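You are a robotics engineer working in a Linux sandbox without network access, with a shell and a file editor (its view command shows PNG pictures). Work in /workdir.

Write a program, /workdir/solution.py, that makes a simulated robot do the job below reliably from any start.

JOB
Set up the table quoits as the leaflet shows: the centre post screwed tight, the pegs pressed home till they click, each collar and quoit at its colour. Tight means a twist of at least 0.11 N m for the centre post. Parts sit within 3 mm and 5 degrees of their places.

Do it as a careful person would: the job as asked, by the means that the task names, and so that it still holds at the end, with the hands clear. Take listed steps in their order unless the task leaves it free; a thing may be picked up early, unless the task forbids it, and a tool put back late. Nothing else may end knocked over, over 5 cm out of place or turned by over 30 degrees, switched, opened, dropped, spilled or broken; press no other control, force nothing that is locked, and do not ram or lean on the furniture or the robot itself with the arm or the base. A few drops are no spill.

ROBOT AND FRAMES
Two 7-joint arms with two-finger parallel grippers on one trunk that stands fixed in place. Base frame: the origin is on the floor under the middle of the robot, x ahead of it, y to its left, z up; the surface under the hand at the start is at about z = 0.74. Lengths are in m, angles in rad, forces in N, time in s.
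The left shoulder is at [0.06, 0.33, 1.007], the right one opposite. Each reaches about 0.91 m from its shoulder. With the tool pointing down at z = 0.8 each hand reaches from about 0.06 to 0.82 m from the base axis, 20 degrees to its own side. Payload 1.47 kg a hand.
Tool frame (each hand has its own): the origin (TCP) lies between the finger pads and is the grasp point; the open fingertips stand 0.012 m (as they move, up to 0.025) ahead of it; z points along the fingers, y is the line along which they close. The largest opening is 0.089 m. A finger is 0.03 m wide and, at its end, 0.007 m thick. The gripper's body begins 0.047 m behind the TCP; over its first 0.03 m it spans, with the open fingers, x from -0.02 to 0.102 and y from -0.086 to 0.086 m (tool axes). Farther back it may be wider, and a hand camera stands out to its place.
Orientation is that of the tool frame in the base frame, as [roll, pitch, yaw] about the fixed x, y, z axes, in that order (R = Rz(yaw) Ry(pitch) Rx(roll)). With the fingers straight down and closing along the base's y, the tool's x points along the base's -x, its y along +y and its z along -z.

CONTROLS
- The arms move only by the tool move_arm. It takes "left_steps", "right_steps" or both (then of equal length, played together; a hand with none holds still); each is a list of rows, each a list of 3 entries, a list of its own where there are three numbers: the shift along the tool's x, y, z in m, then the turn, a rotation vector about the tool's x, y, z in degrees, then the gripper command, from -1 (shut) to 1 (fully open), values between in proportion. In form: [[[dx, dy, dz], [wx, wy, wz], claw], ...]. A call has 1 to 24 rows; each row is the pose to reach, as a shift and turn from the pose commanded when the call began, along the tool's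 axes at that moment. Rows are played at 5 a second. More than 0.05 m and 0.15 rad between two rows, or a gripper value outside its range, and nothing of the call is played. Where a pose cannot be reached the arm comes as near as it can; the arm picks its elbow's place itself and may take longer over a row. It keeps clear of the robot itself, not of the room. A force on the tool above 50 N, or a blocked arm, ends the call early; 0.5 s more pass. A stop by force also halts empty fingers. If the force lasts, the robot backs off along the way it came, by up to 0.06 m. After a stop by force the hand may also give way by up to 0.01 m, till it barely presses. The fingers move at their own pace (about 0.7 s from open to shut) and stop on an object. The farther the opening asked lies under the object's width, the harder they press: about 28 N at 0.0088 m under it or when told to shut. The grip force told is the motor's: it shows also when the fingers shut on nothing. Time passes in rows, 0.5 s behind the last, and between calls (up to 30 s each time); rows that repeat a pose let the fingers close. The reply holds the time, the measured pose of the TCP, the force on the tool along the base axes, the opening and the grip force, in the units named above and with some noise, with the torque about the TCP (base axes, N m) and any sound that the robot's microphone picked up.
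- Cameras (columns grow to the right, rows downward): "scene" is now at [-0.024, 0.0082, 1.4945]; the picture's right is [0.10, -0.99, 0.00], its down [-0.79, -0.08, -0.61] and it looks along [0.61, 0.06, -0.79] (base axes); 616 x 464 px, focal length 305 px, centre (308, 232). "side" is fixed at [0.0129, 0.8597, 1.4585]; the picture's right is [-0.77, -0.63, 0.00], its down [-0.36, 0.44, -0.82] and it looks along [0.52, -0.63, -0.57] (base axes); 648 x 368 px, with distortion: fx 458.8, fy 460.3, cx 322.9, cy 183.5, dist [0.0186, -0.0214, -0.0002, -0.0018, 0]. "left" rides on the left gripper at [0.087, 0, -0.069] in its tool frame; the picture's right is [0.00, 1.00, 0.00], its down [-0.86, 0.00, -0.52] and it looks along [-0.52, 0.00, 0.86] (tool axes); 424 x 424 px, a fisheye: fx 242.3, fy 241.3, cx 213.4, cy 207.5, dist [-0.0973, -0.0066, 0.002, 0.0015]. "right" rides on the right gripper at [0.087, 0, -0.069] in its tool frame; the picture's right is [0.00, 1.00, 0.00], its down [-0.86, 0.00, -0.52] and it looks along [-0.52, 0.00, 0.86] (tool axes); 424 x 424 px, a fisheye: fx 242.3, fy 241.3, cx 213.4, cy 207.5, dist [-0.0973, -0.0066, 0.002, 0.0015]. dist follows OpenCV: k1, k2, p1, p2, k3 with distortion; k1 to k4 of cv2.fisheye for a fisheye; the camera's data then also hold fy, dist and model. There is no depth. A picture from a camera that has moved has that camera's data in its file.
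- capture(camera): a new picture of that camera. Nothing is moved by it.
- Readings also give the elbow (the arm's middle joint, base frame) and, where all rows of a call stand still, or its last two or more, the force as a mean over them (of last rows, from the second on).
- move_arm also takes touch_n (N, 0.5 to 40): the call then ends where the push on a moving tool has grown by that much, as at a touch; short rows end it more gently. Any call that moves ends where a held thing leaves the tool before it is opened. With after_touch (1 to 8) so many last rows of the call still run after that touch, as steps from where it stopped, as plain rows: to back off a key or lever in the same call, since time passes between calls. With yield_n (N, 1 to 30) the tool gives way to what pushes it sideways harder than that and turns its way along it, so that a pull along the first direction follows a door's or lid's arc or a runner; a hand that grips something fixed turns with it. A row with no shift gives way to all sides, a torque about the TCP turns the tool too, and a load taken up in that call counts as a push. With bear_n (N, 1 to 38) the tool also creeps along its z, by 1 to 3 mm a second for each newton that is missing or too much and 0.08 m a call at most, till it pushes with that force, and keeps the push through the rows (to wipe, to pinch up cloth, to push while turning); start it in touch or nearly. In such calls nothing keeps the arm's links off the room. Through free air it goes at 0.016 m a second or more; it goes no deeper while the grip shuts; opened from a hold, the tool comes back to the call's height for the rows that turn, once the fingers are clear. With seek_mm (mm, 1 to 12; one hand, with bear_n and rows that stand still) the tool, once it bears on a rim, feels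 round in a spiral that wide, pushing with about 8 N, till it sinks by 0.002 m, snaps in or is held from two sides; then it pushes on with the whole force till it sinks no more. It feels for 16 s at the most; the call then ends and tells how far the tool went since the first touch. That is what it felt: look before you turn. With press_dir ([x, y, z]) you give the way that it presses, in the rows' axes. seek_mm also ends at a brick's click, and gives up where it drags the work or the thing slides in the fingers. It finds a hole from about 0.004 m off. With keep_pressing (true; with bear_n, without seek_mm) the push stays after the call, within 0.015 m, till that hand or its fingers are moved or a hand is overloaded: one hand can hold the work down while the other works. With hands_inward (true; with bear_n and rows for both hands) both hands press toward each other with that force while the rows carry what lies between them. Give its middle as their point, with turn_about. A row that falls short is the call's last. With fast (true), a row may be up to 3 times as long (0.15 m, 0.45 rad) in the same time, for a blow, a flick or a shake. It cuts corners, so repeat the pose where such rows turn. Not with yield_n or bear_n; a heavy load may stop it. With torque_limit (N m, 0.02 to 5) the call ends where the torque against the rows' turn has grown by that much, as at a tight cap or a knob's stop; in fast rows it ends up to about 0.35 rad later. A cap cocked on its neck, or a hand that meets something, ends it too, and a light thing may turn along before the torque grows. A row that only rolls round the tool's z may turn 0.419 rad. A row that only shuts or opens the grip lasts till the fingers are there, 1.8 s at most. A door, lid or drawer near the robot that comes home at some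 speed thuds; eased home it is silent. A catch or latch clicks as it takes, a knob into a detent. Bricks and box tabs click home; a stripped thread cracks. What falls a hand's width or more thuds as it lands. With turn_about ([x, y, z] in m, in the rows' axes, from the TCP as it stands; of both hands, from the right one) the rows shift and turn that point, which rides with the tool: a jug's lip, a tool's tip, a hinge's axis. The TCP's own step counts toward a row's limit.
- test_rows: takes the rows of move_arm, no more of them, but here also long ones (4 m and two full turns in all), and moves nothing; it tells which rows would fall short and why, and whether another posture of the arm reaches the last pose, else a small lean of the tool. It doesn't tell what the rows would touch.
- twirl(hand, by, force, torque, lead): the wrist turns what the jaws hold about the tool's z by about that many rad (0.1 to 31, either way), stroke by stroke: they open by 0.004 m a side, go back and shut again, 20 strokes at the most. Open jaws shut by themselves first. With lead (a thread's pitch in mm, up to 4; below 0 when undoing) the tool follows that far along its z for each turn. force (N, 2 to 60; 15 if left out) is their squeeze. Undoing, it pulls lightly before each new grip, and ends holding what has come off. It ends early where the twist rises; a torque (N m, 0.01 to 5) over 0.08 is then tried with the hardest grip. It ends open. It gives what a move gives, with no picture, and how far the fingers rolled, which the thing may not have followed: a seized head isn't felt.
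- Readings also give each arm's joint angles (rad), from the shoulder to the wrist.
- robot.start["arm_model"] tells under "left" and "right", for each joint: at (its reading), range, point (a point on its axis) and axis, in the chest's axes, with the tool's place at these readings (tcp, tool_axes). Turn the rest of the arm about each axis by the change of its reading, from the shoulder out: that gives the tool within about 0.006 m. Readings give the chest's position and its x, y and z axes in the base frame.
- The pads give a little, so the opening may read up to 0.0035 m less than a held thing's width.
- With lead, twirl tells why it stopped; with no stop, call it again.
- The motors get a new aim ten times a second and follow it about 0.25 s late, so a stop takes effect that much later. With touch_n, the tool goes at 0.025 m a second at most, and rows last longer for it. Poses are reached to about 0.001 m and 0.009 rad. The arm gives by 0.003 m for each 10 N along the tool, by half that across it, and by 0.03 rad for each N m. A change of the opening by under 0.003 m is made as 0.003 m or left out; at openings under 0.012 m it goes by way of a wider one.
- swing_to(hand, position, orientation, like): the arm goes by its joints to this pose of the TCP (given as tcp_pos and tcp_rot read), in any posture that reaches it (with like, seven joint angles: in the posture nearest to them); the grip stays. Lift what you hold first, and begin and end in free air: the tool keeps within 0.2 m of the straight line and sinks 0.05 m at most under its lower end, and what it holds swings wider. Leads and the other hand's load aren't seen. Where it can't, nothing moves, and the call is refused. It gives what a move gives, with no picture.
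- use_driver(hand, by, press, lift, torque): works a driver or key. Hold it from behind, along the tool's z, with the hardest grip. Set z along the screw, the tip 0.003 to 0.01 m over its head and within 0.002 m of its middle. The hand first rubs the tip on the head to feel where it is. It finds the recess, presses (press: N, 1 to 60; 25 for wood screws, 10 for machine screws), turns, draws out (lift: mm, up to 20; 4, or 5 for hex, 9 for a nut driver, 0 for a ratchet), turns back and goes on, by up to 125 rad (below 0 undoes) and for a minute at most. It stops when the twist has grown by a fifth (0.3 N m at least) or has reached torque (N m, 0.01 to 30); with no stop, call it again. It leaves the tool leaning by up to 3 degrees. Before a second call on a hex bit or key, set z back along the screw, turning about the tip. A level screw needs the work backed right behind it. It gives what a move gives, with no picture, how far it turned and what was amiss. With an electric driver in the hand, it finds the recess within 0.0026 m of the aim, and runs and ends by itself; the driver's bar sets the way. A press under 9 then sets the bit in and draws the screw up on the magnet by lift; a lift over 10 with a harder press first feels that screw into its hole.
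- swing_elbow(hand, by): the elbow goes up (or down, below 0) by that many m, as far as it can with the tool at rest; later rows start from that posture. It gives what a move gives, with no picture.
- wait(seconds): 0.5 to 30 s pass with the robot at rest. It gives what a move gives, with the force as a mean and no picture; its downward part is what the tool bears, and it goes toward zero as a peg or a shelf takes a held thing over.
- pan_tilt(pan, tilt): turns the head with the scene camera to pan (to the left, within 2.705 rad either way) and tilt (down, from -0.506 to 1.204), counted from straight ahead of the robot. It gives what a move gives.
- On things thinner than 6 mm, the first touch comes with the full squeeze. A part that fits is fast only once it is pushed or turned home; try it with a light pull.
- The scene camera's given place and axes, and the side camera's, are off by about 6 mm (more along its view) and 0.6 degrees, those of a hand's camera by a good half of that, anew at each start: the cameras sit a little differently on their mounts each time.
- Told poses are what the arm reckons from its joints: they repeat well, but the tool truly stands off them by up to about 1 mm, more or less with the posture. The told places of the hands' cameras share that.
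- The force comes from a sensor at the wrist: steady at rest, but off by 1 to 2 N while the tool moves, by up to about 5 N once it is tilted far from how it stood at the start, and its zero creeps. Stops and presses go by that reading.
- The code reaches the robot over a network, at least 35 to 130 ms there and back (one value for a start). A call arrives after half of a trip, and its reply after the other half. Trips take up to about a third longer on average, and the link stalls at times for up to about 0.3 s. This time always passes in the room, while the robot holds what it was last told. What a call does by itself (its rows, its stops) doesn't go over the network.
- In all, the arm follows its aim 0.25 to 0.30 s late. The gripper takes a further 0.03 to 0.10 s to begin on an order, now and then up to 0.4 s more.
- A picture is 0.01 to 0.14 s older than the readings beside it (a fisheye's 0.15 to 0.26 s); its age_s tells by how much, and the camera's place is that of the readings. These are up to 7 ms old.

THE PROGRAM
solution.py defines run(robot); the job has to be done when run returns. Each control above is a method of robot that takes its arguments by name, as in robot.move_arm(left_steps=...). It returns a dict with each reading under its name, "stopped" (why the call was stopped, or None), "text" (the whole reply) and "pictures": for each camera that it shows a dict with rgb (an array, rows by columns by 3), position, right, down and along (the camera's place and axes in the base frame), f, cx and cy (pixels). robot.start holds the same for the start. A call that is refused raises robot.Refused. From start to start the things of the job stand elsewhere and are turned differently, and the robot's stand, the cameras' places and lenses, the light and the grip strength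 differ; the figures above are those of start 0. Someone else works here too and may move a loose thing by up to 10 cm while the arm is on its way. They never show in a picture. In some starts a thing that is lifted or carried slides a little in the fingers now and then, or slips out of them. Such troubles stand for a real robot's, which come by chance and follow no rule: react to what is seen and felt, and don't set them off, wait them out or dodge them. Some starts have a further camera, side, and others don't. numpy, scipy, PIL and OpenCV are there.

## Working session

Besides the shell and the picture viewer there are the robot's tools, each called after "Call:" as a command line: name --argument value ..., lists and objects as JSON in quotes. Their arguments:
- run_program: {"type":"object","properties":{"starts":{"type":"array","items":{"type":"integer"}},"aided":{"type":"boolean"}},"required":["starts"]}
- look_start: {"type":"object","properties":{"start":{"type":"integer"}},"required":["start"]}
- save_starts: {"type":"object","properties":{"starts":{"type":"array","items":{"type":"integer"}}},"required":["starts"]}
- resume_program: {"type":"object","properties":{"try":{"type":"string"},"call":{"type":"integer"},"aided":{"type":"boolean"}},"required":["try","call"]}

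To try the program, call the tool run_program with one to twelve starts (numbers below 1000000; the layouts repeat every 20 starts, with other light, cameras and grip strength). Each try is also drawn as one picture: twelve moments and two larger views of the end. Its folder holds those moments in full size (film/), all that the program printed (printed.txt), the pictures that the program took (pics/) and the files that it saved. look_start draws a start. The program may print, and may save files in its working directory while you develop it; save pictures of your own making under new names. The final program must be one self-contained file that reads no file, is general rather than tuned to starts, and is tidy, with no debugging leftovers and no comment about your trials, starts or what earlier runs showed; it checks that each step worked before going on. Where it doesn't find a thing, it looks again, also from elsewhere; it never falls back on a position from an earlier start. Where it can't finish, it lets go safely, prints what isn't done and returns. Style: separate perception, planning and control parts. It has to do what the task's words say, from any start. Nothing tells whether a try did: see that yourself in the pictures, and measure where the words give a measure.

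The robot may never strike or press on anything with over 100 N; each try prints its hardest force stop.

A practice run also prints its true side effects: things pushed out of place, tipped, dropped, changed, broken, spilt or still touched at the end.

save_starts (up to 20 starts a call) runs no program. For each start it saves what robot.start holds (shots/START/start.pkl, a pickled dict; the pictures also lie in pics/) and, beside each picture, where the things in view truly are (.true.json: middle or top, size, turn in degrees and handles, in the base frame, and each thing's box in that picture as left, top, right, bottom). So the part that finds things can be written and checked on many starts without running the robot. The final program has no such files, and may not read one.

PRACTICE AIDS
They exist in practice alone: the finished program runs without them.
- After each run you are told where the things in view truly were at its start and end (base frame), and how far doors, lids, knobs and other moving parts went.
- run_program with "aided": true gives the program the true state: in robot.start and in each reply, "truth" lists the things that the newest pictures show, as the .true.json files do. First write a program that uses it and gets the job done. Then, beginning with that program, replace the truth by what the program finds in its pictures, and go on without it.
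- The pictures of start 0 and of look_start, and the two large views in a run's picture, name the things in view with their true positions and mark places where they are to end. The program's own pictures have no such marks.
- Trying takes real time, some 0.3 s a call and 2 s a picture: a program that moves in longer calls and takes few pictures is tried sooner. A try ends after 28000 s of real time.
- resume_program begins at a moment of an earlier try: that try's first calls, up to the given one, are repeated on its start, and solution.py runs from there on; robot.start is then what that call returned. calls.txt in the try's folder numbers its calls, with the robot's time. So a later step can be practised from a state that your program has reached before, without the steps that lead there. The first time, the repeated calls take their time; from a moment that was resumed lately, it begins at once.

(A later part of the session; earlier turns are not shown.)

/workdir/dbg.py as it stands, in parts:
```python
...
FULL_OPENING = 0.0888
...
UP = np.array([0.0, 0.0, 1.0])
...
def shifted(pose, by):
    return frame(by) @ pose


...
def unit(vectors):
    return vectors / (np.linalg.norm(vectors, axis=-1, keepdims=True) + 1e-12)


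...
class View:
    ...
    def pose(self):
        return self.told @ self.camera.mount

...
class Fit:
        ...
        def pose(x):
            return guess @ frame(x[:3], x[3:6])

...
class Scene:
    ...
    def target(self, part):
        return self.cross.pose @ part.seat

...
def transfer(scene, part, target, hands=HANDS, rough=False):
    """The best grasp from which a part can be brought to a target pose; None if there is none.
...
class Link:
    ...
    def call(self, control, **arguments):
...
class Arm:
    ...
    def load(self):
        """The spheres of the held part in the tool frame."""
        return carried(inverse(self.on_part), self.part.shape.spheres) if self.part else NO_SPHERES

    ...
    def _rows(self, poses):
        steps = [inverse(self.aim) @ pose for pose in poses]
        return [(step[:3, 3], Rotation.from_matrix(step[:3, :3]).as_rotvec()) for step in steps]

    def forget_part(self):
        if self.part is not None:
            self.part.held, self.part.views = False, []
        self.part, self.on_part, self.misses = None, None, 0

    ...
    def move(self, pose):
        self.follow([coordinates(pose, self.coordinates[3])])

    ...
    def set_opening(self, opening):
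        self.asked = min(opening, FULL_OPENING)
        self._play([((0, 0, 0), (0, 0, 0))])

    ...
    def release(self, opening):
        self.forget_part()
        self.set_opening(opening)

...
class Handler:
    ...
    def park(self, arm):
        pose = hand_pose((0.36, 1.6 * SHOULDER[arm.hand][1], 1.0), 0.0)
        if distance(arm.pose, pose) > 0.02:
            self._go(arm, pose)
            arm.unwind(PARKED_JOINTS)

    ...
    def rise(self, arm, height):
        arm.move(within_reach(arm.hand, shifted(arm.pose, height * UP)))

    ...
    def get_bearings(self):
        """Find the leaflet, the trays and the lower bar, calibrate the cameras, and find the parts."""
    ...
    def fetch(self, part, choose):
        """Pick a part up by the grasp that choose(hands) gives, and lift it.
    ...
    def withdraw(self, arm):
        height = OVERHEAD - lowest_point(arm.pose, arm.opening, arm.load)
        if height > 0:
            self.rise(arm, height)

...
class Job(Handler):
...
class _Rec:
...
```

```bash
cd /workdir; cut -c1-190 runs/057_start158/trace.txt | tail -50
```

```text
39 t345   found green quoit [ 0.4904 -0.3044  0.7535] y-0.0 l0.0 | err [-0.6  0.6  0.5] y-89.0 T0
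39 t345   found yellow quoit [ 0.5806 -0.2938  0.7535] y-0.0 l0.0 | err [-0.4  0.2  0.5] y-89.0 T0
39 t345   found red quoit [ 0.5126 -0.5061  0.7455] y-0.0 l0.0 | err [-1.4 -0.1  0.5] y-133.0 T0
39 t345   found white quoit [ 0.6199 -0.2093  0.7535] y-0.0 l0.0 | err [-1.1  0.7  0.5] y-49.0 T0
39 t345   dt 9.7
39 t345   transfer upper bar None dt 0.0
39 t345 RELAY upper bar
39 t345 DRAG upper bar
41 t363      . swing right [-0.562, -0.386, -0.017, 2.327, -0.012, 1.206, -0.576] 
43 t370      . l {'touch_n': 3} [0.8893, 0.4371, 0.7788] F [0.1, 0.0, 0.2] Tz 0.0 w 0.0 
44 t376      . l {'touch_n': 12} [0.8076, 0.4124, 0.7776] F [0.1, 0.0, 0.2] Tz -0.01 w 0.0 
45 t377 SURVEY upper bar
61 t410   cross True [0.6044 0.0002 0.75  ] y-0.2 l0.0 m1.00/148 | err [-0.6  0.2 -0. ] y-90.0 T0
61 t410   leaflet [ 0.7945 -0.224   0.74  ] [0.9417 0.2432 1.02  ] trays 0.140
61 t410   found upper bar [0.7826 0.4039 0.75  ] y-74.9 l0.0 | err [ 0.6 -0.1  0. ] y-75.0 T0
61 t410   found centre post [0.6453 0.2096 0.79  ] y0.0 l0.1 | err [ 0.3 -0.4  0. ] y-90.0 T0
61 t410   found peg for blue [0.6454 0.2648 0.7881] y0.0 l0.1 | -
61 t410   found peg for green [0.6451 0.3148 0.7882] y0.0 l0.2 | err [ 0.1 -0.2  0.2] y-90.0 T0
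61 t410   found peg for yellow [0.6455 0.3645 0.7882] y0.0 l0.1 | err [ 0.5 -0.5  0.2] y-90.0 T0
61 t410   found peg for red [0.6452 0.4147 0.788 ] y0.0 l0.2 | err [ 0.2 -0.3  0. ] y-90.0 T0
61 t410   found blue collar [0.6095 0.5047 0.7465] y0.0 l0.0 | err [ 0.5 -0.3  0.5] y17.0 T0
61 t410   found green collar [0.6064 0.3115 0.7545] y-0.0 l0.0 | err [ 0.4 -0.5  0.5] y-110.0 T0
61 t410   found yellow collar [0.5844 0.1942 0.7545] y0.0 l0.0 | err [ 0.4 -0.8  0.5] y171.0 T0
61 t410   found red collar [0.5606 0.2601 0.7545] y0.0 l0.0 | err [ 0.6 -0.9  0.5] y-90.0 T0
61 t410   found white collar [0.5523 0.3513 0.7545] y0.0 l0.0 | err [ 0.3 -0.7  0.5] y-162.0 T0
61 t410   found blue quoit [ 0.5131 -0.2018  0.7535] y0.0 l0.0 | err [-1.9  1.2  0.5] y-14.0 T0
61 t410   found green quoit [ 0.4906 -0.304   0.7535] y-0.0 l0.0 | err [-0.4  1.   0.5] y-89.0 T0
61 t410   found yellow quoit [ 0.581  -0.2935  0.7535] y0.0 l0.0 | err [-0.   0.5  0.5] y-89.0 T0
61 t410   found red quoit [ 0.5129 -0.5058  0.7455] y-0.0 l0.0 | err [-1.1  0.2  0.5] y-133.0 T0
61 t410   found white quoit [ 0.6197 -0.2093  0.7535] y0.0 l0.0 | err [-1.3  0.7  0.5] y-49.0 T0
61 t410   dt 11.4
61 t410   transfer upper bar ('left', array([ 0.768,  0.459,  0.767, -1.308, -0.135, -0.036]), np.float64(0.048), np.float64(2.79)) dt 0.1
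61 t410 FETCH upper bar
61 t410   transfer upper bar ('left', array([ 0.768,  0.459,  0.767, -1.308, -0.135, -0.036]), np.float64(0.048), np.float64(2.79)) dt 0.1
63 t430   track upper bar True [0.7822 0.4036 0.75  ] y-75.1 l0.0 m0.94/665 3 | err [ 0.2 -0.4  0. ] y-75.0 T0
63 t430   transfer upper bar ('left', array([ 0.77 ,  0.449,  0.767, -1.31 , -0.135, -0.036]), np.float64(0.048), np.float64(2.6)) dt 0.1
64 t432      . l  [0.7534, 0.4565, 0.8835] F [-0.2, -0.1, 0.2] Tz -0.01 w 0.0483 
66 t434   track upper bar True [0.7819 0.4037 0.75  ] y-75.0 l0.0 m0.98/613 3 | err [-0.1 -0.3  0. ] y-75.0 T0
68 t438      . l {'touch_n': 4} [0.7698, 0.4498, 0.7669] F [-0.1, -0.2, -0.2] Tz 0.0 w 0.0483 
69 t440      . l  [0.7696, 0.4497, 0.767] F [0.3, -0.1, -0.2] Tz 0.0 w 0.036 
70 t441   INHAND upper bar [-0.1  0.1  0.  -0.1] F [-0.1, 0.2, -1.3]
71 t441   held upper bar [0. 0. 0.] 0.77 0.77 /110 true [-0.1  0.1  0.  -0.1] at [ 0.77  0.45  0.79 -1.31 -0.14 -0.04]
74 t448   held upper bar [0. 0. 0.] 0.91 0.91 /107 true [-0.1  0.1  0.  -0.1] at [ 0.56  0.    0.85 -0.   -0.   -0.14]
74 t448   cross True [ 0.6048 -0.0008  0.75  ] y0.2 l0.0 m0.95/197 | err [-0.2 -0.8 -0. ] y-90.0 T0
77 t452   held upper bar [0. 0. 0.] 0.99 0.99 /107 true [-0.1  0.1  0.  -0.1] at [ 0.56 -0.    0.8   0.    0.   -0.14]
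77 t452   cross True [ 0.6044 -0.0007  0.75  ] y0.1 l0.0 m0.83/211 | err [-0.6 -0.7 -0. ] y-90.0 T0
80 t457      . l {'touch_n': 4} [0.5569, -0.0002, 0.7669] F [0.1, -0.1, 1.6] Tz -0.03 w 0.036 
81 t458      . l  [0.5569, -0.0013, 0.7659] F [0.2, -0.1, 0.3] Tz 0.0 w 0.0483 
83 t460   cross True [ 0.6045 -0.0008  0.75  ] y0.2 l0.0 m0.95/427 | err [-0.5 -0.8 -0. ] y-90.0 T0
83 t460   seated upper bar True 1 [ 0.5  0.1 -0. ] l0.4 m0.93/215 | err [-0.  -0.7 -0. ] y0.0 T0
```

View /workdir/runs/057_start158/film.png

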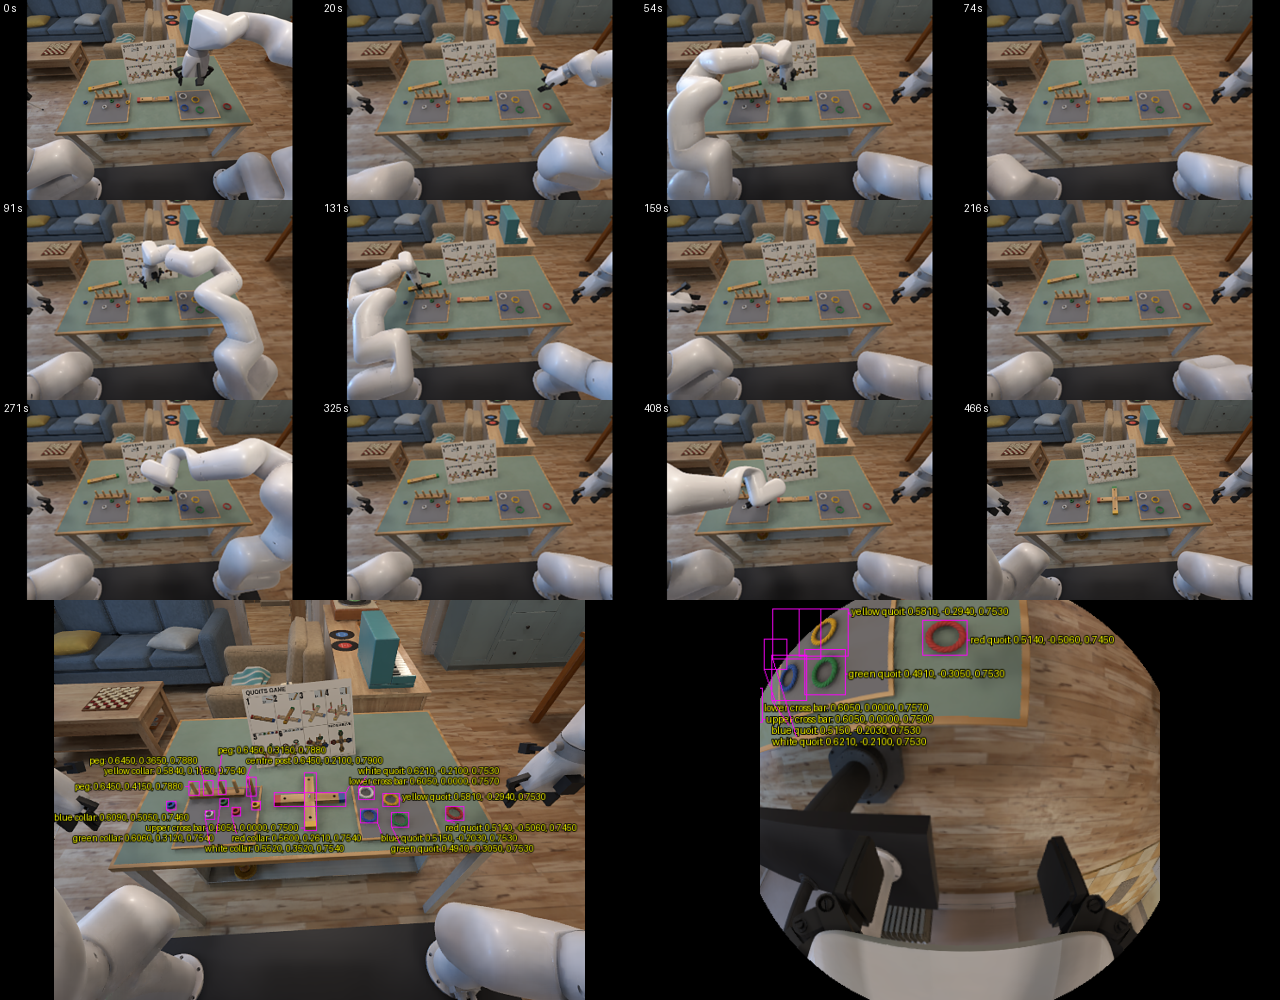

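```bash
cd /workdir; cat > /tmp/pdrop.py <<'EOF'

def _run(robot):
    job = Job(robot); job.get_bearings(); sc = job.scene
    rng = np.random.default_rng(int(robot.start['left_tcp_pos'][0] * 1e5))
    parity = int(rng.integers(2)); out = []
    def where():
        T = job.link.call('capture', camera='scene')['truth']
        return [np.array(t['centre']) for t in T if t['name'] in ('peg', 'centre post')]
    for k, part in enumerate([sc.post] + sc.pegs):
        try:
            arm = job.fetch(part, lambda hands: transfer(sc, part, sc.target(part), hands))
            foot = (0.858, 0.79)[(k + parity) % 2]
            lift = foot - (part.pose[2, 3] - part.shape.height / 2)
            arm.move(shifted(arm.pose, lift * UP))
            to = (sc.cross.pose - part.pose)[:3, 3] * (1, 1, 0) + (-0.06, 0, 0)
            n = max(int(rng.uniform(0.25, 0.8) * np.linalg.norm(to) / 0.025), 1)
            poses = [shifted(arm.aim, unit(to) * 0.025 * (i + 1)) for i in range(n + 2)]
            steps = [[[float(v) for v in a], [float(v) for v in np.degrees(b)], -1.0 if i < n else float((arm.opening + 0.006) * 2 / FULL_OPENING - 1)] for i, (a, b) in enumerate(arm._rows(poses))]
            job.link.call('move_arm', **{arm.hand + '_steps': steps}); arm.aim = arm.pose
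            arm.forget_part(); part.pose = None; arm.set_opening(0.05); job.rise(arm, 0.04); job.link.call('wait', seconds=3)
            job.park(arm)
            out.append((k, foot, poses[n][:3, 3], where()))
        except Setback as s:
            print(s)
            for arm in job.arms.values():
                if arm.part: arm.release(0.05)
                job.withdraw(arm)
    _pickle.dump(out, open('drops.pkl', 'wb'))
def run(robot):
    try: _run(_Rec(robot))
    except Exception: print(_tb.format_exc()[-500:])
EOF
cat dbg.py /tmp/pdrop.py > solution.py; python3 -c "
import json,glob
print([ (t['name'],list(t)) for t in json.load(open(glob.glob('/workdir/shots/1/pics/*scene.true.json')[0]))][:2] if 1 else '')" 2>&1 | tail -2
```

```text
             ~^^^^^^^^
TypeError: string indices must be integers, not 'str'
```

Call:
run_program --starts '[146,147,148,149,150,151,152,153,154,155,156,157]' --aided true

```text
start 146: the program ran to its end; ended at 267 s after 131 calls; force stops 0; side effects: none; picture: runs/058_start146/film.png
truly, at the start (base frame, m): lower cross bar middle [0.605, 0.1, 0.757], turned -90.0 degrees; upper cross bar middle [0.475, 0.415, 0.758], turned -90.0 degrees; red collar middle [0.56, 0.361, 0.754], turned -90.0 degrees; red quoit middle [0.64, -0.393, 0.745], turned 91.0 degrees; blue collar middle [0.507, 0.595, 0.746], turned 39.0 degrees; blue quoit middle [0.495, -0.104, 0.753], turned 24.0 degrees; yellow collar middle [0.604, 0.307, 0.754], turned 150.0 degrees; yellow quoit middle [0.603, -0.231, 0.753], turned 3.0 degrees; green collar middle [0.56, 0.415, 0.754], turned -90.0 degrees; green quoit middle [0.404, -0.208, 0.75], turned -126.0 degrees; white collar middle [0.56, 0.469, 0.754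], turned -90.0 degrees; white quoit middle [0.589, -0.102, 0.753], turned 37.0 degrees; centre post middle [0.645, 0.31, 0.79], turned -90.0 degrees; peg middle [0.645, 0.515, 0.788], turned -90.0 degrees; peg middle [0.645, 0.465, 0.788], turned -90.0 degrees; peg middle [0.645, 0.415, 0.788], turned -90.0 degrees
truly, at the end (base frame, m): lower cross bar middle [0.605, 0.1, 0.757], turned -90.0 degrees; upper cross bar middle [0.475, 0.415, 0.758], turned -90.0 degrees; red collar middle [0.555, 0.363, 0.754], turned -94.0 degrees; red quoit middle [0.64, -0.393, 0.745], turned 91.0 degrees; blue collar middle [0.507, 0.595, 0.746], turned 39.0 degrees; blue quoit middle [0.495, -0.104, 0.753], turned 24.0 degrees; yellow collar middle [0.604, 0.307, 0.754], turned 150.0 degrees; yellow quoit middle [0.603, -0.231, 0.753], turned 3.0 degrees; green collar middle [0.56, 0.415, 0.754], turned -90.0 degrees; green quoit middle [0.404, -0.208, 0.75], turned -126.0 degrees; white collar middle [0.56, 0.469, 0.754], turned -90.0 degrees; white quoit middle [0.589, -0.102, 0.753], turned 37.0 degrees; centre post middle [0.541, 0.08, 0.749], turned -18.0 degrees; peg middle [0.46, 0.252, 0.747], turned -54.0 degrees; peg middle [0.573, 0.341, 0.755], turned 156.0 degrees; peg middle [0.567, 0.261, 0.747], turned -90.0 degrees

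start 147: the program ran to its end; ended at 263 s after 132 calls; force stops 0; side effects: none; picture: runs/058_start147/film.png
truly, at the start (base frame, m): lower cross bar middle [0.605, 0.05, 0.757], turned -90.0 degrees; upper cross bar middle [0.438, 0.38, 0.758], turned -97.0 degrees; red collar middle [0.601, 0.312, 0.754], turned -20.0 degrees; red quoit middle [0.594, -0.389, 0.753], turned -160.0 degrees; blue collar middle [0.623, 0.572, 0.746], turned -174.0 degrees; blue quoit middle [0.487, -0.272, 0.753], turned 77.0 degrees; yellow collar middle [0.603, 0.247, 0.754], turned 158.0 degrees; yellow quoit middle [0.581, -0.294, 0.753], turned -93.0 degrees; green collar middle [0.573, 0.371, 0.754], turned 156.0 degrees; green quoit middle [0.456, -0.359, 0.753], turned 95.0 degrees; white collar middle [0.56, 0.419, 0.754], turned -90.0 degrees; white quoit middle [0.619, -0.216, 0.753], turned -30.0 degrees; centre post middle [0.645, 0.26, 0.79], turned -90.0 degrees; peg middle [0.645, 0.465, 0.788], turned -90.0 degrees; peg middle [0.645, 0.415, 0.788], turned -90.0 degrees; peg middle [0.645, 0.365, 0.788], turned -90.0 degrees
truly, at the end (base frame, m): lower cross bar middle [0.605, 0.05, 0.757], turned -90.0 degrees; upper cross bar middle [0.438, 0.38, 0.758], turned -97.0 degrees; red collar middle [0.598, 0.309, 0.754], turned -23.0 degrees; red quoit middle [0.594, -0.389, 0.753], turned -160.0 degrees; blue collar middle [0.623, 0.572, 0.746], turned -174.0 degrees; blue quoit middle [0.487, -0.272, 0.753], turned 77.0 degrees; yellow collar middle [0.603, 0.247, 0.754], turned 158.0 degrees; yellow quoit middle [0.581, -0.294, 0.753], turned -93.0 degrees; green collar middle [0.573, 0.371, 0.754], turned 156.0 degrees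; green quoit middle [0.456, -0.359, 0.753], turned 95.0 degrees; white collar middle [0.56, 0.419, 0.754], turned -90.0 degrees; white quoit middle [0.619, -0.216, 0.753], turned -30.0 degrees; centre post middle [0.517, 0.173, 0.749], turned -85.0 degrees; peg middle [0.604, 0.356, 0.755], turned 18.0 degrees; peg middle [0.569, 0.166, 0.747], turned 167.0 degrees; peg middle [0.553, 0.113, 0.747], turned -61.0 degrees

start 148: the program did not end by itself; ended at 101 s after 44 calls; force stops 0; side effects: none; picture: runs/058_start148/film.png
truly, at the start (base frame, m): lower cross bar middle [0.605, 0.1, 0.757], turned -90.0 degrees; upper cross bar middle [0.437, 0.508, 0.758], turned 103.0 degrees; red collar middle [0.537, 0.361, 0.754], turned -95.0 degrees; red quoit middle [0.536, -0.326, 0.753], turned 135.0 degrees; blue collar middle [0.632, 0.609, 0.746], turned -86.0 degrees; blue quoit middle [0.487, -0.121, 0.753], turned 142.0 degrees; yellow collar middle [0.502, 0.286, 0.754], turned -131.0 degrees; yellow quoit middle [0.603, -0.205, 0.753], turned -86.0 degrees; green collar middle [0.542, 0.415, 0.754], turned -95.0 degrees; green quoit middle [0.429, -0.248, 0.753], turned 76.0 degrees; white collar middle [0.546, 0.468, 0.754], turned -95.0 degrees; white quoit middle [0.575, -0.104, 0.753], turned 75.0 degrees; centre post middle [0.618, 0.303, 0.79], turned -95.0 degrees; peg middle [0.635, 0.507, 0.788], turned -95.0 degrees; peg middle [0.631, 0.457, 0.788], turned -95.0 degrees; peg middle [0.627, 0.407, 0.788], turned -95.0 degrees
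truly, at the end (base frame, m): lower cross bar middle [0.605, 0.1, 0.757], turned -90.0 degrees; upper cross bar middle [0.437, 0.508, 0.758], turned 103.0 degrees; red collar middle [0.537, 0.361, 0.754], turned -95.0 degrees; red quoit middle [0.536, -0.326, 0.753], turned 135.0 degrees; blue collar middle [0.632, 0.609, 0.746], turned -86.0 degrees; blue quoit middle [0.487, -0.121, 0.753], turned 142.0 degrees; yellow collar middle [0.502, 0.286, 0.754], turned -131.0 degrees; yellow quoit middle [0.603, -0.205, 0.753], turned -86.0 degrees; green collar middle [0.542, 0.415, 0.754], turned -95.0 degrees; green quoit middle [0.429, -0.248, 0.753], turned 76.0 degrees; white collar middle [0.546, 0.468, 0.754], turned -95.0 degrees; white quoit middle [0.575, -0.104, 0.753], turned 75.0 degrees; centre post middle [0.618, 0.303, 0.79], turned -95.0 degrees; peg middle [0.635, 0.507, 0.788], turned -95.0 degrees; peg middle [0.631, 0.457, 0.788], turned -95.0 degrees; peg middle [0.627, 0.407, 0.788], turned -95.0 degrees

start 149: the program ran to its end; ended at 274 s after 131 calls; force stops 0; side effects: none; picture: runs/058_start149/film.png
truly, at the start (base frame, m): lower cross bar middle [0.605, 0.05, 0.757], turned -90.0 degrees; upper cross bar middle [0.58, 0.581, 0.75], turned -2.0 degrees; red collar middle [0.602, 0.336, 0.754], turned 93.0 degrees; red quoit middle [0.633, -0.412, 0.751], turned 126.0 degrees; blue collar middle [0.501, 0.459, 0.754], turned -144.0 degrees; blue quoit middle [0.492, -0.166, 0.753], turned -179.0 degrees; yellow collar middle [0.574, 0.23, 0.754], turned 46.0 degrees; yellow quoit middle [0.611, -0.303, 0.753], turned 124.0 degrees; green collar middle [0.521, 0.358, 0.754], turned -153.0 degrees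; green quoit middle [0.489, -0.256, 0.753], turned 17.0 degrees; white collar middle [0.585, 0.404, 0.754], turned -17.0 degrees; white quoit middle [0.622, -0.157, 0.753], turned -77.0 degrees; centre post middle [0.646, 0.253, 0.79], turned -87.0 degrees; peg middle [0.634, 0.457, 0.788], turned -87.0 degrees; peg middle [0.637, 0.408, 0.788], turned -87.0 degrees; peg middle [0.64, 0.358, 0.788], turned -87.0 degrees
truly, at the end (base frame, m): lower cross bar middle [0.605, 0.05, 0.757], turned -90.0 degrees; upper cross bar middle [0.58, 0.581, 0.75], turned -2.0 degrees; red collar middle [0.601, 0.337, 0.754], turned 93.0 degrees; red quoit middle [0.633, -0.412, 0.751], turned 126.0 degrees; blue collar middle [0.5, 0.459, 0.754], turned -144.0 degrees; blue quoit middle [0.492, -0.166, 0.753], turned -179.0 degrees; yellow collar middle [0.571, 0.24, 0.754], turned 39.0 degrees; yellow quoit middle [0.611, -0.303, 0.753], turned 124.0 degrees; green collar middle [0.52, 0.358, 0.754], turned -153.0 degrees; green quoit middle [0.489, -0.256, 0.753], turned 17.0 degrees; white collar middle [0.584, 0.404, 0.754], turned -17.0 degrees; white quoit middle [0.622, -0.157, 0.753], turned -77.0 degrees; centre post middle [0.565, 0.09, 0.782], turned -106.0 degrees; peg middle [0.603, 0.274, 0.755], turned 175.0 degrees; peg middle [0.626, 0.258, 0.755], turned -169.0 degrees; peg middle [0.555, 0.118, 0.747], turned -24.0 degrees

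start 150: the program ran to its end; ended at 270 s after 131 calls; force stops 0; side effects: none; picture: runs/058_start150/film.png
truly, at the start (base frame, m): lower cross bar middle [0.705, 0.1, 0.757], turned -90.0 degrees; upper cross bar middle [0.824, 0.433, 0.75], turned -90.0 degrees; red collar middle [0.655, 0.378, 0.754], turned -83.0 degrees; red quoit middle [0.702, -0.371, 0.753], turned 29.0 degrees; blue collar middle [0.749, 0.638, 0.746], turned -44.0 degrees; blue quoit middle [0.589, -0.142, 0.753], turned -78.0 degrees; yellow collar middle [0.662, 0.325, 0.754], turned -83.0 degrees; yellow quoit middle [0.699, -0.266, 0.753], turned -111.0 degrees; green collar middle [0.648, 0.432, 0.754], turned -83.0 degrees; green quoit middle [0.585, -0.252, 0.753], turned 36.0 degrees; white collar middle [0.597, 0.473, 0.754], turned -106.0 degrees; white quoit middle [0.755, -0.17, 0.753], turned -38.0 degrees; centre post middle [0.746, 0.339, 0.79], turned -83.0 degrees; peg middle [0.72, 0.542, 0.788], turned -83.0 degrees; peg middle [0.726, 0.492, 0.788], turned -83.0 degrees; peg middle [0.732, 0.443, 0.788], turned -83.0 degrees
truly, at the end (base frame, m): lower cross bar middle [0.705, 0.1, 0.757], turned -90.0 degrees; upper cross bar middle [0.824, 0.433, 0.75], turned -90.0 degrees; red collar middle [0.655, 0.378, 0.754], turned -83.0 degrees; red quoit middle [0.702, -0.371, 0.753], turned 29.0 degrees; blue collar middle [0.749, 0.638, 0.746], turned -44.0 degrees; blue quoit middle [0.589, -0.142, 0.753], turned -78.0 degrees; yellow collar middle [0.661, 0.325, 0.754], turned -83.0 degrees; yellow quoit middle [0.699, -0.266, 0.753], turned -111.0 degrees; green collar middle [0.648, 0.432, 0.754], turned -83.0 degrees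; green quoit middle [0.585, -0.252, 0.753], turned 36.0 degrees; white collar middle [0.597, 0.473, 0.754], turned -106.0 degrees; white quoit middle [0.755, -0.17, 0.753], turned -38.0 degrees; centre post middle [0.753, 0.253, 0.749], turned -144.0 degrees; peg middle [0.717, 0.351, 0.755], turned 40.0 degrees; peg middle [0.701, 0.28, 0.752], turned 0.0 degrees; peg middle [0.716, 0.293, 0.753], turned 155.0 degrees

start 151: the program ran to its end; ended at 267 s after 132 calls; force stops 0; side effects: none; picture: runs/058_start151/film.png
truly, at the start (base frame, m): lower cross bar middle [0.655, 0.1, 0.757], turned -90.0 degrees; upper cross bar middle [0.534, 0.442, 0.758], turned 115.0 degrees; red collar middle [0.65, 0.355, 0.754], turned 80.0 degrees; red quoit middle [0.642, -0.345, 0.753], turned -42.0 degrees; blue collar middle [0.733, 0.608, 0.746], turned 179.0 degrees; blue quoit middle [0.453, -0.133, 0.752], turned 103.0 degrees; yellow collar middle [0.675, 0.286, 0.754], turned -104.0 degrees; yellow quoit middle [0.649, -0.237, 0.753], turned -63.0 degrees; green collar middle [0.632, 0.407, 0.754], turned -89.0 degrees; green quoit middle [0.497, -0.283, 0.753], turned -173.0 degrees; white collar middle [0.649, 0.458, 0.754], turned -34.0 degrees; white quoit middle [0.607, -0.151, 0.753], turned -79.0 degrees; centre post middle [0.719, 0.304, 0.79], turned -89.0 degrees; peg middle [0.714, 0.509, 0.788], turned -89.0 degrees; peg middle [0.715, 0.459, 0.788], turned -89.0 degrees; peg middle [0.717, 0.409, 0.788], turned -89.0 degrees
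truly, at the end (base frame, m): lower cross bar middle [0.655, 0.1, 0.757], turned -90.0 degrees; upper cross bar middle [0.534, 0.442, 0.758], turned 115.0 degrees; red collar middle [0.65, 0.355, 0.754], turned 80.0 degrees; red quoit middle [0.642, -0.345, 0.753], turned -42.0 degrees; blue collar middle [0.733, 0.608, 0.746], turned 179.0 degrees; blue quoit middle [0.453, -0.133, 0.752], turned 103.0 degrees; yellow collar middle [0.67, 0.284, 0.754], turned -97.0 degrees; yellow quoit middle [0.649, -0.237, 0.753], turned -63.0 degrees; green collar middle [0.632, 0.407, 0.754], turned -89.0 degrees; green quoit middle [0.497, -0.283, 0.753], turned -173.0 degrees; white collar middle [0.65, 0.458, 0.754], turned -34.0 degrees; white quoit middle [0.607, -0.151, 0.753], turned -79.0 degrees; centre post middle [0.586, 0.162, 0.749], turned -73.0 degrees; peg middle [0.596, 0.203, 0.747], turned -44.0 degrees; peg middle [0.54, 0.226, 0.747], turned 109.0 degrees; peg middle [0.689, 0.294, 0.755], turned -162.0 degrees

start 152: the program ran to its end; ended at 254 s after 126 calls; force stops 0; side effects: none; picture: runs/058_start152/film.png
truly, at the start (base frame, m): lower cross bar middle [0.605, 0.15, 0.757], turned -90.0 degrees; upper cross bar middle [0.432, 0.467, 0.758], turned 103.0 degrees; red collar middle [0.56, 0.411, 0.754], turned -90.0 degrees; red quoit middle [0.527, -0.384, 0.745], turned 177.0 degrees; blue collar middle [0.577, 0.659, 0.746], turned -61.0 degrees; blue quoit middle [0.46, -0.078, 0.753], turned 46.0 degrees; yellow collar middle [0.56, 0.357, 0.754], turned -90.0 degrees; yellow quoit middle [0.602, -0.201, 0.753], turned -83.0 degrees; green collar middle [0.548, 0.46, 0.754], turned -145.0 degrees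; green quoit middle [0.476, -0.187, 0.753], turned -167.0 degrees; white collar middle [0.56, 0.519, 0.754], turned -90.0 degrees; white quoit middle [0.595, -0.066, 0.753], turned -96.0 degrees; centre post middle [0.645, 0.36, 0.79], turned -90.0 degrees; peg middle [0.645, 0.565, 0.788], turned -90.0 degrees; peg middle [0.645, 0.515, 0.788], turned -90.0 degrees; peg middle [0.645, 0.465, 0.788], turned -90.0 degrees
truly, at the end (base frame, m): lower cross bar middle [0.605, 0.15, 0.757], turned -90.0 degrees; upper cross bar middle [0.432, 0.467, 0.758], turned 103.0 degrees; red collar middle [0.56, 0.411, 0.754], turned -90.0 degrees; red quoit middle [0.527, -0.384, 0.745], turned 177.0 degrees; blue collar middle [0.577, 0.659, 0.746], turned -61.0 degrees; blue quoit middle [0.46, -0.078, 0.753], turned 46.0 degrees; yellow collar middle [0.56, 0.358, 0.754], turned -90.0 degrees; yellow quoit middle [0.602, -0.201, 0.753], turned -83.0 degrees; green collar middle [0.548, 0.46, 0.754], turned -145.0 degrees; green quoit middle [0.476, -0.187, 0.753], turned -167.0 degrees; white collar middle [0.56, 0.519, 0.754], turned -90.0 degrees; white quoit middle [0.595, -0.066, 0.753], turned -96.0 degrees; centre post middle [0.505, 0.235, 0.749], turned -1.0 degrees; peg middle [0.598, 0.545, 0.757], turned 171.0 degrees; peg middle [0.58, 0.281, 0.747], turned 149.0 degrees; peg middle [0.562, 0.285, 0.747], turned 154.0 degrees
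the peg for red left the fingers

start 153: the program ran to its end; ended at 289 s after 131 calls; force stops 0; side effects: none; picture: runs/058_start153/film.png
truly, at the start (base frame, m): lower cross bar middle [0.605, -0.05, 0.757], turned -90.0 degrees; upper cross bar middle [0.467, 0.29, 0.758], turned 98.0 degrees; red collar middle [0.605, 0.212, 0.754], turned -74.0 degrees; red quoit middle [0.73, -0.437, 0.745], turned 124.0 degrees; blue collar middle [0.608, 0.485, 0.746], turned -36.0 degrees; blue quoit middle [0.506, -0.25, 0.753], turned -175.0 degrees; yellow collar middle [0.594, 0.15, 0.754], turned -76.0 degrees; yellow quoit middle [0.578, -0.424, 0.753], turned 162.0 degrees; green collar middle [0.568, 0.263, 0.754], turned -94.0 degrees; green quoit middle [0.48, -0.428, 0.753], turned -90.0 degrees; white collar middle [0.603, 0.306, 0.754], turned 82.0 degrees; white quoit middle [0.602, -0.284, 0.753], turned -94.0 degrees; centre post middle [0.644, 0.152, 0.79], turned -94.0 degrees; peg middle [0.66, 0.357, 0.788], turned -94.0 degrees; peg middle [0.656, 0.307, 0.788], turned -94.0 degrees; peg middle [0.652, 0.257, 0.788], turned -94.0 degrees
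truly, at the end (base frame, m): lower cross bar middle [0.605, -0.05, 0.757], turned -90.0 degrees; upper cross bar middle [0.467, 0.29, 0.758], turned 98.0 degrees; red collar middle [0.604, 0.212, 0.754], turned -74.0 degrees; red quoit middle [0.73, -0.437, 0.745], turned 124.0 degrees; blue collar middle [0.608, 0.485, 0.746], turned -36.0 degrees; blue quoit middle [0.506, -0.25, 0.753], turned -175.0 degrees; yellow collar middle [0.569, 0.168, 0.754], turned -61.0 degrees; yellow quoit middle [0.578, -0.424, 0.753], turned 162.0 degrees; green collar middle [0.567, 0.263, 0.754], turned -94.0 degrees; green quoit middle [0.48, -0.428, 0.753], turned -90.0 degrees; white collar middle [0.603, 0.306, 0.754], turned 82.0 degrees; white quoit middle [0.602, -0.284, 0.753], turned -94.0 degrees; centre post middle [0.637, 0.131, 0.757], turned 14.0 degrees; peg middle [0.504, 0.097, 0.747], turned -106.0 degrees; peg middle [0.577, 0.094, 0.747], turned -107.0 degrees; peg middle [0.622, 0.125, 0.756], turned -159.0 degrees

start 154: the program ran to its end; ended at 275 s after 132 calls; force stops 0; side effects: quoit post on the floor; picture: runs/058_start154/film.png
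truly, at the start (base frame, m): lower cross bar middle [0.605, 0.05, 0.757], turned -90.0 degrees; upper cross bar middle [0.8, 0.492, 0.75], turned 118.0 degrees; red collar middle [0.54, 0.313, 0.754], turned -93.0 degrees; red quoit middle [0.651, -0.356, 0.753], turned -156.0 degrees; blue collar middle [0.507, 0.584, 0.746], turned -126.0 degrees; blue quoit middle [0.474, -0.201, 0.753], turned 157.0 degrees; yellow collar middle [0.476, 0.245, 0.754], turned 158.0 degrees; yellow quoit middle [0.559, -0.284, 0.753], turned 79.0 degrees; green collar middle [0.582, 0.366, 0.754], turned -98.0 degrees; green quoit middle [0.431, -0.309, 0.75], turned -51.0 degrees; white collar middle [0.545, 0.421, 0.754], turned -93.0 degrees; white quoit middle [0.621, -0.164, 0.753], turned -120.0 degrees; centre post middle [0.622, 0.258, 0.79], turned -93.0 degrees; peg middle [0.633, 0.462, 0.788], turned -93.0 degrees; peg middle [0.63, 0.413, 0.788], turned -93.0 degrees; peg middle [0.628, 0.363, 0.788], turned -93.0 degrees
truly, at the end (base frame, m): lower cross bar middle [0.605, 0.05, 0.757], turned -90.0 degrees; upper cross bar middle [0.8, 0.492, 0.75], turned 118.0 degrees; red collar middle [0.539, 0.3, 0.754], turned -84.0 degrees; red quoit middle [0.651, -0.356, 0.753], turned -156.0 degrees; blue collar middle [0.507, 0.584, 0.746], turned -126.0 degrees; blue quoit middle [0.474, -0.201, 0.753], turned 157.0 degrees; yellow collar middle [0.476, 0.245, 0.754], turned 158.0 degrees; yellow quoit middle [0.559, -0.284, 0.753], turned 79.0 degrees; green collar middle [0.574, 0.37, 0.754], turned -106.0 degrees; green quoit middle [0.431, -0.309, 0.75], turned -51.0 degrees; white collar middle [0.545, 0.421, 0.754], turned -93.0 degrees; white quoit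 middle [0.621, -0.164, 0.753], turned -120.0 degrees; centre post middle [0.324, 0.404, 0.009], turned -136.0 degrees; peg middle [0.564, 0.351, 0.755], turned -113.0 degrees; peg middle [0.568, 0.199, 0.755], turned -112.0 degrees; peg middle [0.605, 0.207, 0.751], turned 137.0 degrees

start 155: the program ran to its end; ended at 282 s after 132 calls; force stops 0; side effects: none; picture: runs/058_start155/film.png
truly, at the start (base frame, m): lower cross bar middle [0.605, 0.0, 0.757], turned -90.0 degrees; upper cross bar middle [0.475, 0.315, 0.758], turned -90.0 degrees; red collar middle [0.59, 0.258, 0.754], turned 0.0 degrees; red quoit middle [0.618, -0.452, 0.753], turned -6.0 degrees; blue collar middle [0.578, 0.457, 0.752], turned 104.0 degrees; blue quoit middle [0.491, -0.27, 0.753], turned 147.0 degrees; yellow collar middle [0.56, 0.207, 0.754], turned -90.0 degrees; yellow quoit middle [0.613, -0.338, 0.753], turned -101.0 degrees; green collar middle [0.56, 0.315, 0.754], turned -90.0 degrees; green quoit middle [0.486, -0.369, 0.753], turned -46.0 degrees; white collar middle [0.6, 0.37, 0.754], turned -136.0 degrees; white quoit middle [0.629, -0.254, 0.753], turned -101.0 degrees; centre post middle [0.645, 0.21, 0.79], turned -90.0 degrees; peg middle [0.645, 0.415, 0.788], turned -90.0 degrees; peg middle [0.645, 0.365, 0.788], turned -90.0 degrees; peg middle [0.645, 0.315, 0.788], turned -90.0 degrees
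truly, at the end (base frame, m): lower cross bar middle [0.605, 0.0, 0.757], turned -90.0 degrees; upper cross bar middle [0.475, 0.315, 0.758], turned -90.0 degrees; red collar middle [0.59, 0.258, 0.754], turned 0.0 degrees; red quoit middle [0.618, -0.452, 0.753], turned -6.0 degrees; blue collar middle [0.578, 0.457, 0.752], turned 104.0 degrees; blue quoit middle [0.491, -0.27, 0.753], turned 147.0 degrees; yellow collar middle [0.558, 0.207, 0.754], turned -91.0 degrees; yellow quoit middle [0.613, -0.338, 0.753], turned -101.0 degrees; green collar middle [0.56, 0.315, 0.754], turned -90.0 degrees; green quoit middle [0.486, -0.369, 0.753], turned -46.0 degrees; white collar middle [0.6, 0.37, 0.754], turned -136.0 degrees; white quoit middle [0.629, -0.254, 0.753], turned -101.0 degrees; centre post middle [0.564, 0.041, 0.782], turned -94.0 degrees; peg middle [0.615, 0.135, 0.747], turned -90.0 degrees; peg middle [0.597, 0.189, 0.755], turned 10.0 degrees; peg middle [0.638, 0.189, 0.755], turned -167.0 degrees

start 156: the program ran to its end; ended at 273 s after 133 calls; force stops 0; side effects: none; picture: runs/058_start156/film.png
truly, at the start (base frame, m): lower cross bar middle [0.605, 0.05, 0.757], turned -90.0 degrees; upper cross bar middle [0.463, 0.395, 0.758], turned -96.0 degrees; red collar middle [0.629, 0.301, 0.754], turned -116.0 degrees; red quoit middle [0.55, -0.478, 0.745], turned 177.0 degrees; blue collar middle [0.594, 0.478, 0.754], turned -76.0 degrees; blue quoit middle [0.434, -0.188, 0.753], turned 110.0 degrees; yellow collar middle [0.645, 0.239, 0.754], turned -167.0 degrees; yellow quoit middle [0.586, -0.296, 0.753], turned -97.0 degrees; green collar middle [0.613, 0.358, 0.754], turned 170.0 degrees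; green quoit middle [0.453, -0.337, 0.753], turned 39.0 degrees; white collar middle [0.54, 0.384, 0.754], turned 45.0 degrees; white quoit middle [0.612, -0.199, 0.753], turned -58.0 degrees; centre post middle [0.683, 0.26, 0.79], turned -86.0 degrees; peg middle [0.668, 0.464, 0.788], turned -86.0 degrees; peg middle [0.672, 0.415, 0.788], turned -86.0 degrees; peg middle [0.675, 0.365, 0.788], turned -86.0 degrees
truly, at the end (base frame, m): lower cross bar middle [0.605, 0.05, 0.757], turned -90.0 degrees; upper cross bar middle [0.463, 0.395, 0.758], turned -96.0 degrees; red collar middle [0.629, 0.302, 0.754], turned -115.0 degrees; red quoit middle [0.55, -0.478, 0.745], turned 177.0 degrees; blue collar middle [0.593, 0.479, 0.754], turned -76.0 degrees; blue quoit middle [0.434, -0.188, 0.753], turned 110.0 degrees; yellow collar middle [0.649, 0.217, 0.75], turned -151.0 degrees; yellow quoit middle [0.586, -0.296, 0.753], turned -97.0 degrees; green collar middle [0.613, 0.359, 0.754], turned 170.0 degrees; green quoit middle [0.453, -0.337, 0.753], turned 39.0 degrees; white collar middle [0.54, 0.384, 0.754], turned 45.0 degrees; white quoit middle [0.612, -0.199, 0.753], turned -58.0 degrees; centre post middle [0.668, 0.173, 0.749], turned -96.0 degrees; peg middle [0.612, 0.172, 0.767], turned 170.0 degrees; peg middle [0.579, 0.149, 0.777], turned -92.0 degrees; peg middle [0.564, 0.208, 0.747], turned 108.0 degrees

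start 157: the program ran to its end; ended at 285 s after 132 calls; force stops 0; side effects: none; picture: runs/058_start157/film.png
truly, at the start (base frame, m): lower cross bar middle [0.655, 0.1, 0.757], turned -90.0 degrees; upper cross bar middle [0.511, 0.498, 0.758], turned 74.0 degrees; red collar middle [0.61, 0.361, 0.754], turned -90.0 degrees; red quoit middle [0.575, -0.405, 0.745], turned -49.0 degrees; blue collar middle [0.7, 0.599, 0.746], turned -142.0 degrees; blue quoit middle [0.513, -0.154, 0.753], turned -82.0 degrees; yellow collar middle [0.627, 0.283, 0.754], turned -46.0 degrees; yellow quoit middle [0.614, -0.225, 0.753], turned -82.0 degrees; green collar middle [0.659, 0.405, 0.754], turned 9.0 degrees; green quoit middle [0.473, -0.267, 0.753], turned 13.0 degrees; white collar middle [0.61, 0.469, 0.754], turned -90.0 degrees; white quoit middle [0.634, -0.107, 0.753], turned -139.0 degrees; centre post middle [0.695, 0.31, 0.79], turned -90.0 degrees; peg middle [0.695, 0.515, 0.788], turned -90.0 degrees; peg middle [0.695, 0.465, 0.788], turned -90.0 degrees; peg middle [0.695, 0.415, 0.788], turned -90.0 degrees
truly, at the end (base frame, m): lower cross bar middle [0.655, 0.1, 0.757], turned -90.0 degrees; upper cross bar middle [0.511, 0.498, 0.758], turned 74.0 degrees; red collar middle [0.61, 0.361, 0.754], turned -90.0 degrees; red quoit middle [0.575, -0.405, 0.745], turned -49.0 degrees; blue collar middle [0.7, 0.599, 0.746], turned -142.0 degrees; blue quoit middle [0.513, -0.154, 0.753], turned -82.0 degrees; yellow collar middle [0.624, 0.292, 0.754], turned -55.0 degrees; yellow quoit middle [0.614, -0.225, 0.753], turned -82.0 degrees; green collar middle [0.659, 0.405, 0.754], turned 9.0 degrees; green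 quoit middle [0.473, -0.267, 0.753], turned 13.0 degrees; white collar middle [0.61, 0.469, 0.754], turned -90.0 degrees; white quoit middle [0.634, -0.107, 0.753], turned -139.0 degrees; centre post middle [0.574, 0.07, 0.749], turned 91.0 degrees; peg middle [0.659, 0.357, 0.785], turned -98.0 degrees; peg middle [0.584, 0.23, 0.747], turned 151.0 degrees; peg middle [0.58, 0.189, 0.747], turned 147.0 degrees
```

```bash
cd /workdir; ls -la runs/058_start148; cat runs/058_start148/printed.txt | tail; tail -4 runs/058_start148/calls.txt; free -g | head -2; cat /sys/fs/cgroup/memory.max /sys/fs/cgroup/memory.peak /sys/fs/cgroup/memory.events 2>/dev/null; nproc
python3 - <<'EOF'
import pickle,glob,numpy as np
R={0.858:[],0.79:[]}
for f in sorted(glob.glob('/workdir/runs/058_*/drops.pkl')):
    prev=None
    for k,foot,at,W in pickle.load(open(f,'rb')):
        if prev is None: new=[w for w in W if abs(w[2]-0.788)>0.0005]
        else: new=[w for w in W if min(np.linalg.norm(w-p) for p in prev)>0.03]
        lost = prev is not None and len(W)<len(prev) or prev is None and len(W)<4
        prev=W
        if k==1: continue
        if len(new)==1: R[foot].append((k,round(np.linalg.norm((new[0]-at)[:2])*100)))
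        else: R[foot].append((k,'lost' if lost else '?%d'%len(new)))
for h in R: print(h,'post',[d for k,d in R[h] if k==0],'pegs',[d for k,d in R[h] if k])
EOF
```

```text
total 1532
drwxr-xr-x   4 agent agent    4096 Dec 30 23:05 .
drwxr-xr-x 170 agent agent    4096 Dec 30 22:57 ..
-rw-r--r--   1 agent agent     809 Jan  1  1970 calls.txt
drwxr-xr-x   2 agent agent    4096 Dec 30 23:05 film
-rw-r--r--   1 agent agent 1428401 Jan  1  1970 film.png
drwxr-xr-x   2 agent agent    4096 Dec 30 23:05 pics
-rw-r--r--   1 agent agent       0 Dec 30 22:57 printed.txt
-rw-r--r--   1 agent agent  116881 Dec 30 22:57 solution.py
41 98.2 s move_arm
42 98.2 s capture
43 101.3 s move_arm
44 101.3 s capture
               total        used        free      shared  buff/cache   available
Mem:               3           0           3           0           0           3
2
0.858 post [1, 8, 2, 1, 8, 39, 1, 6, 2] pegs [3, '?2', 3, 4, 3, '?0', 2, 12, 3, 1, 8, 6, 4, 1, 5, 6, 4, 3, 1]
0.79 post [2, 6] pegs [7, 4, 3, '?2', 3, 2, 4, '?0', 1, 5, '?2', 2, '?3']
```

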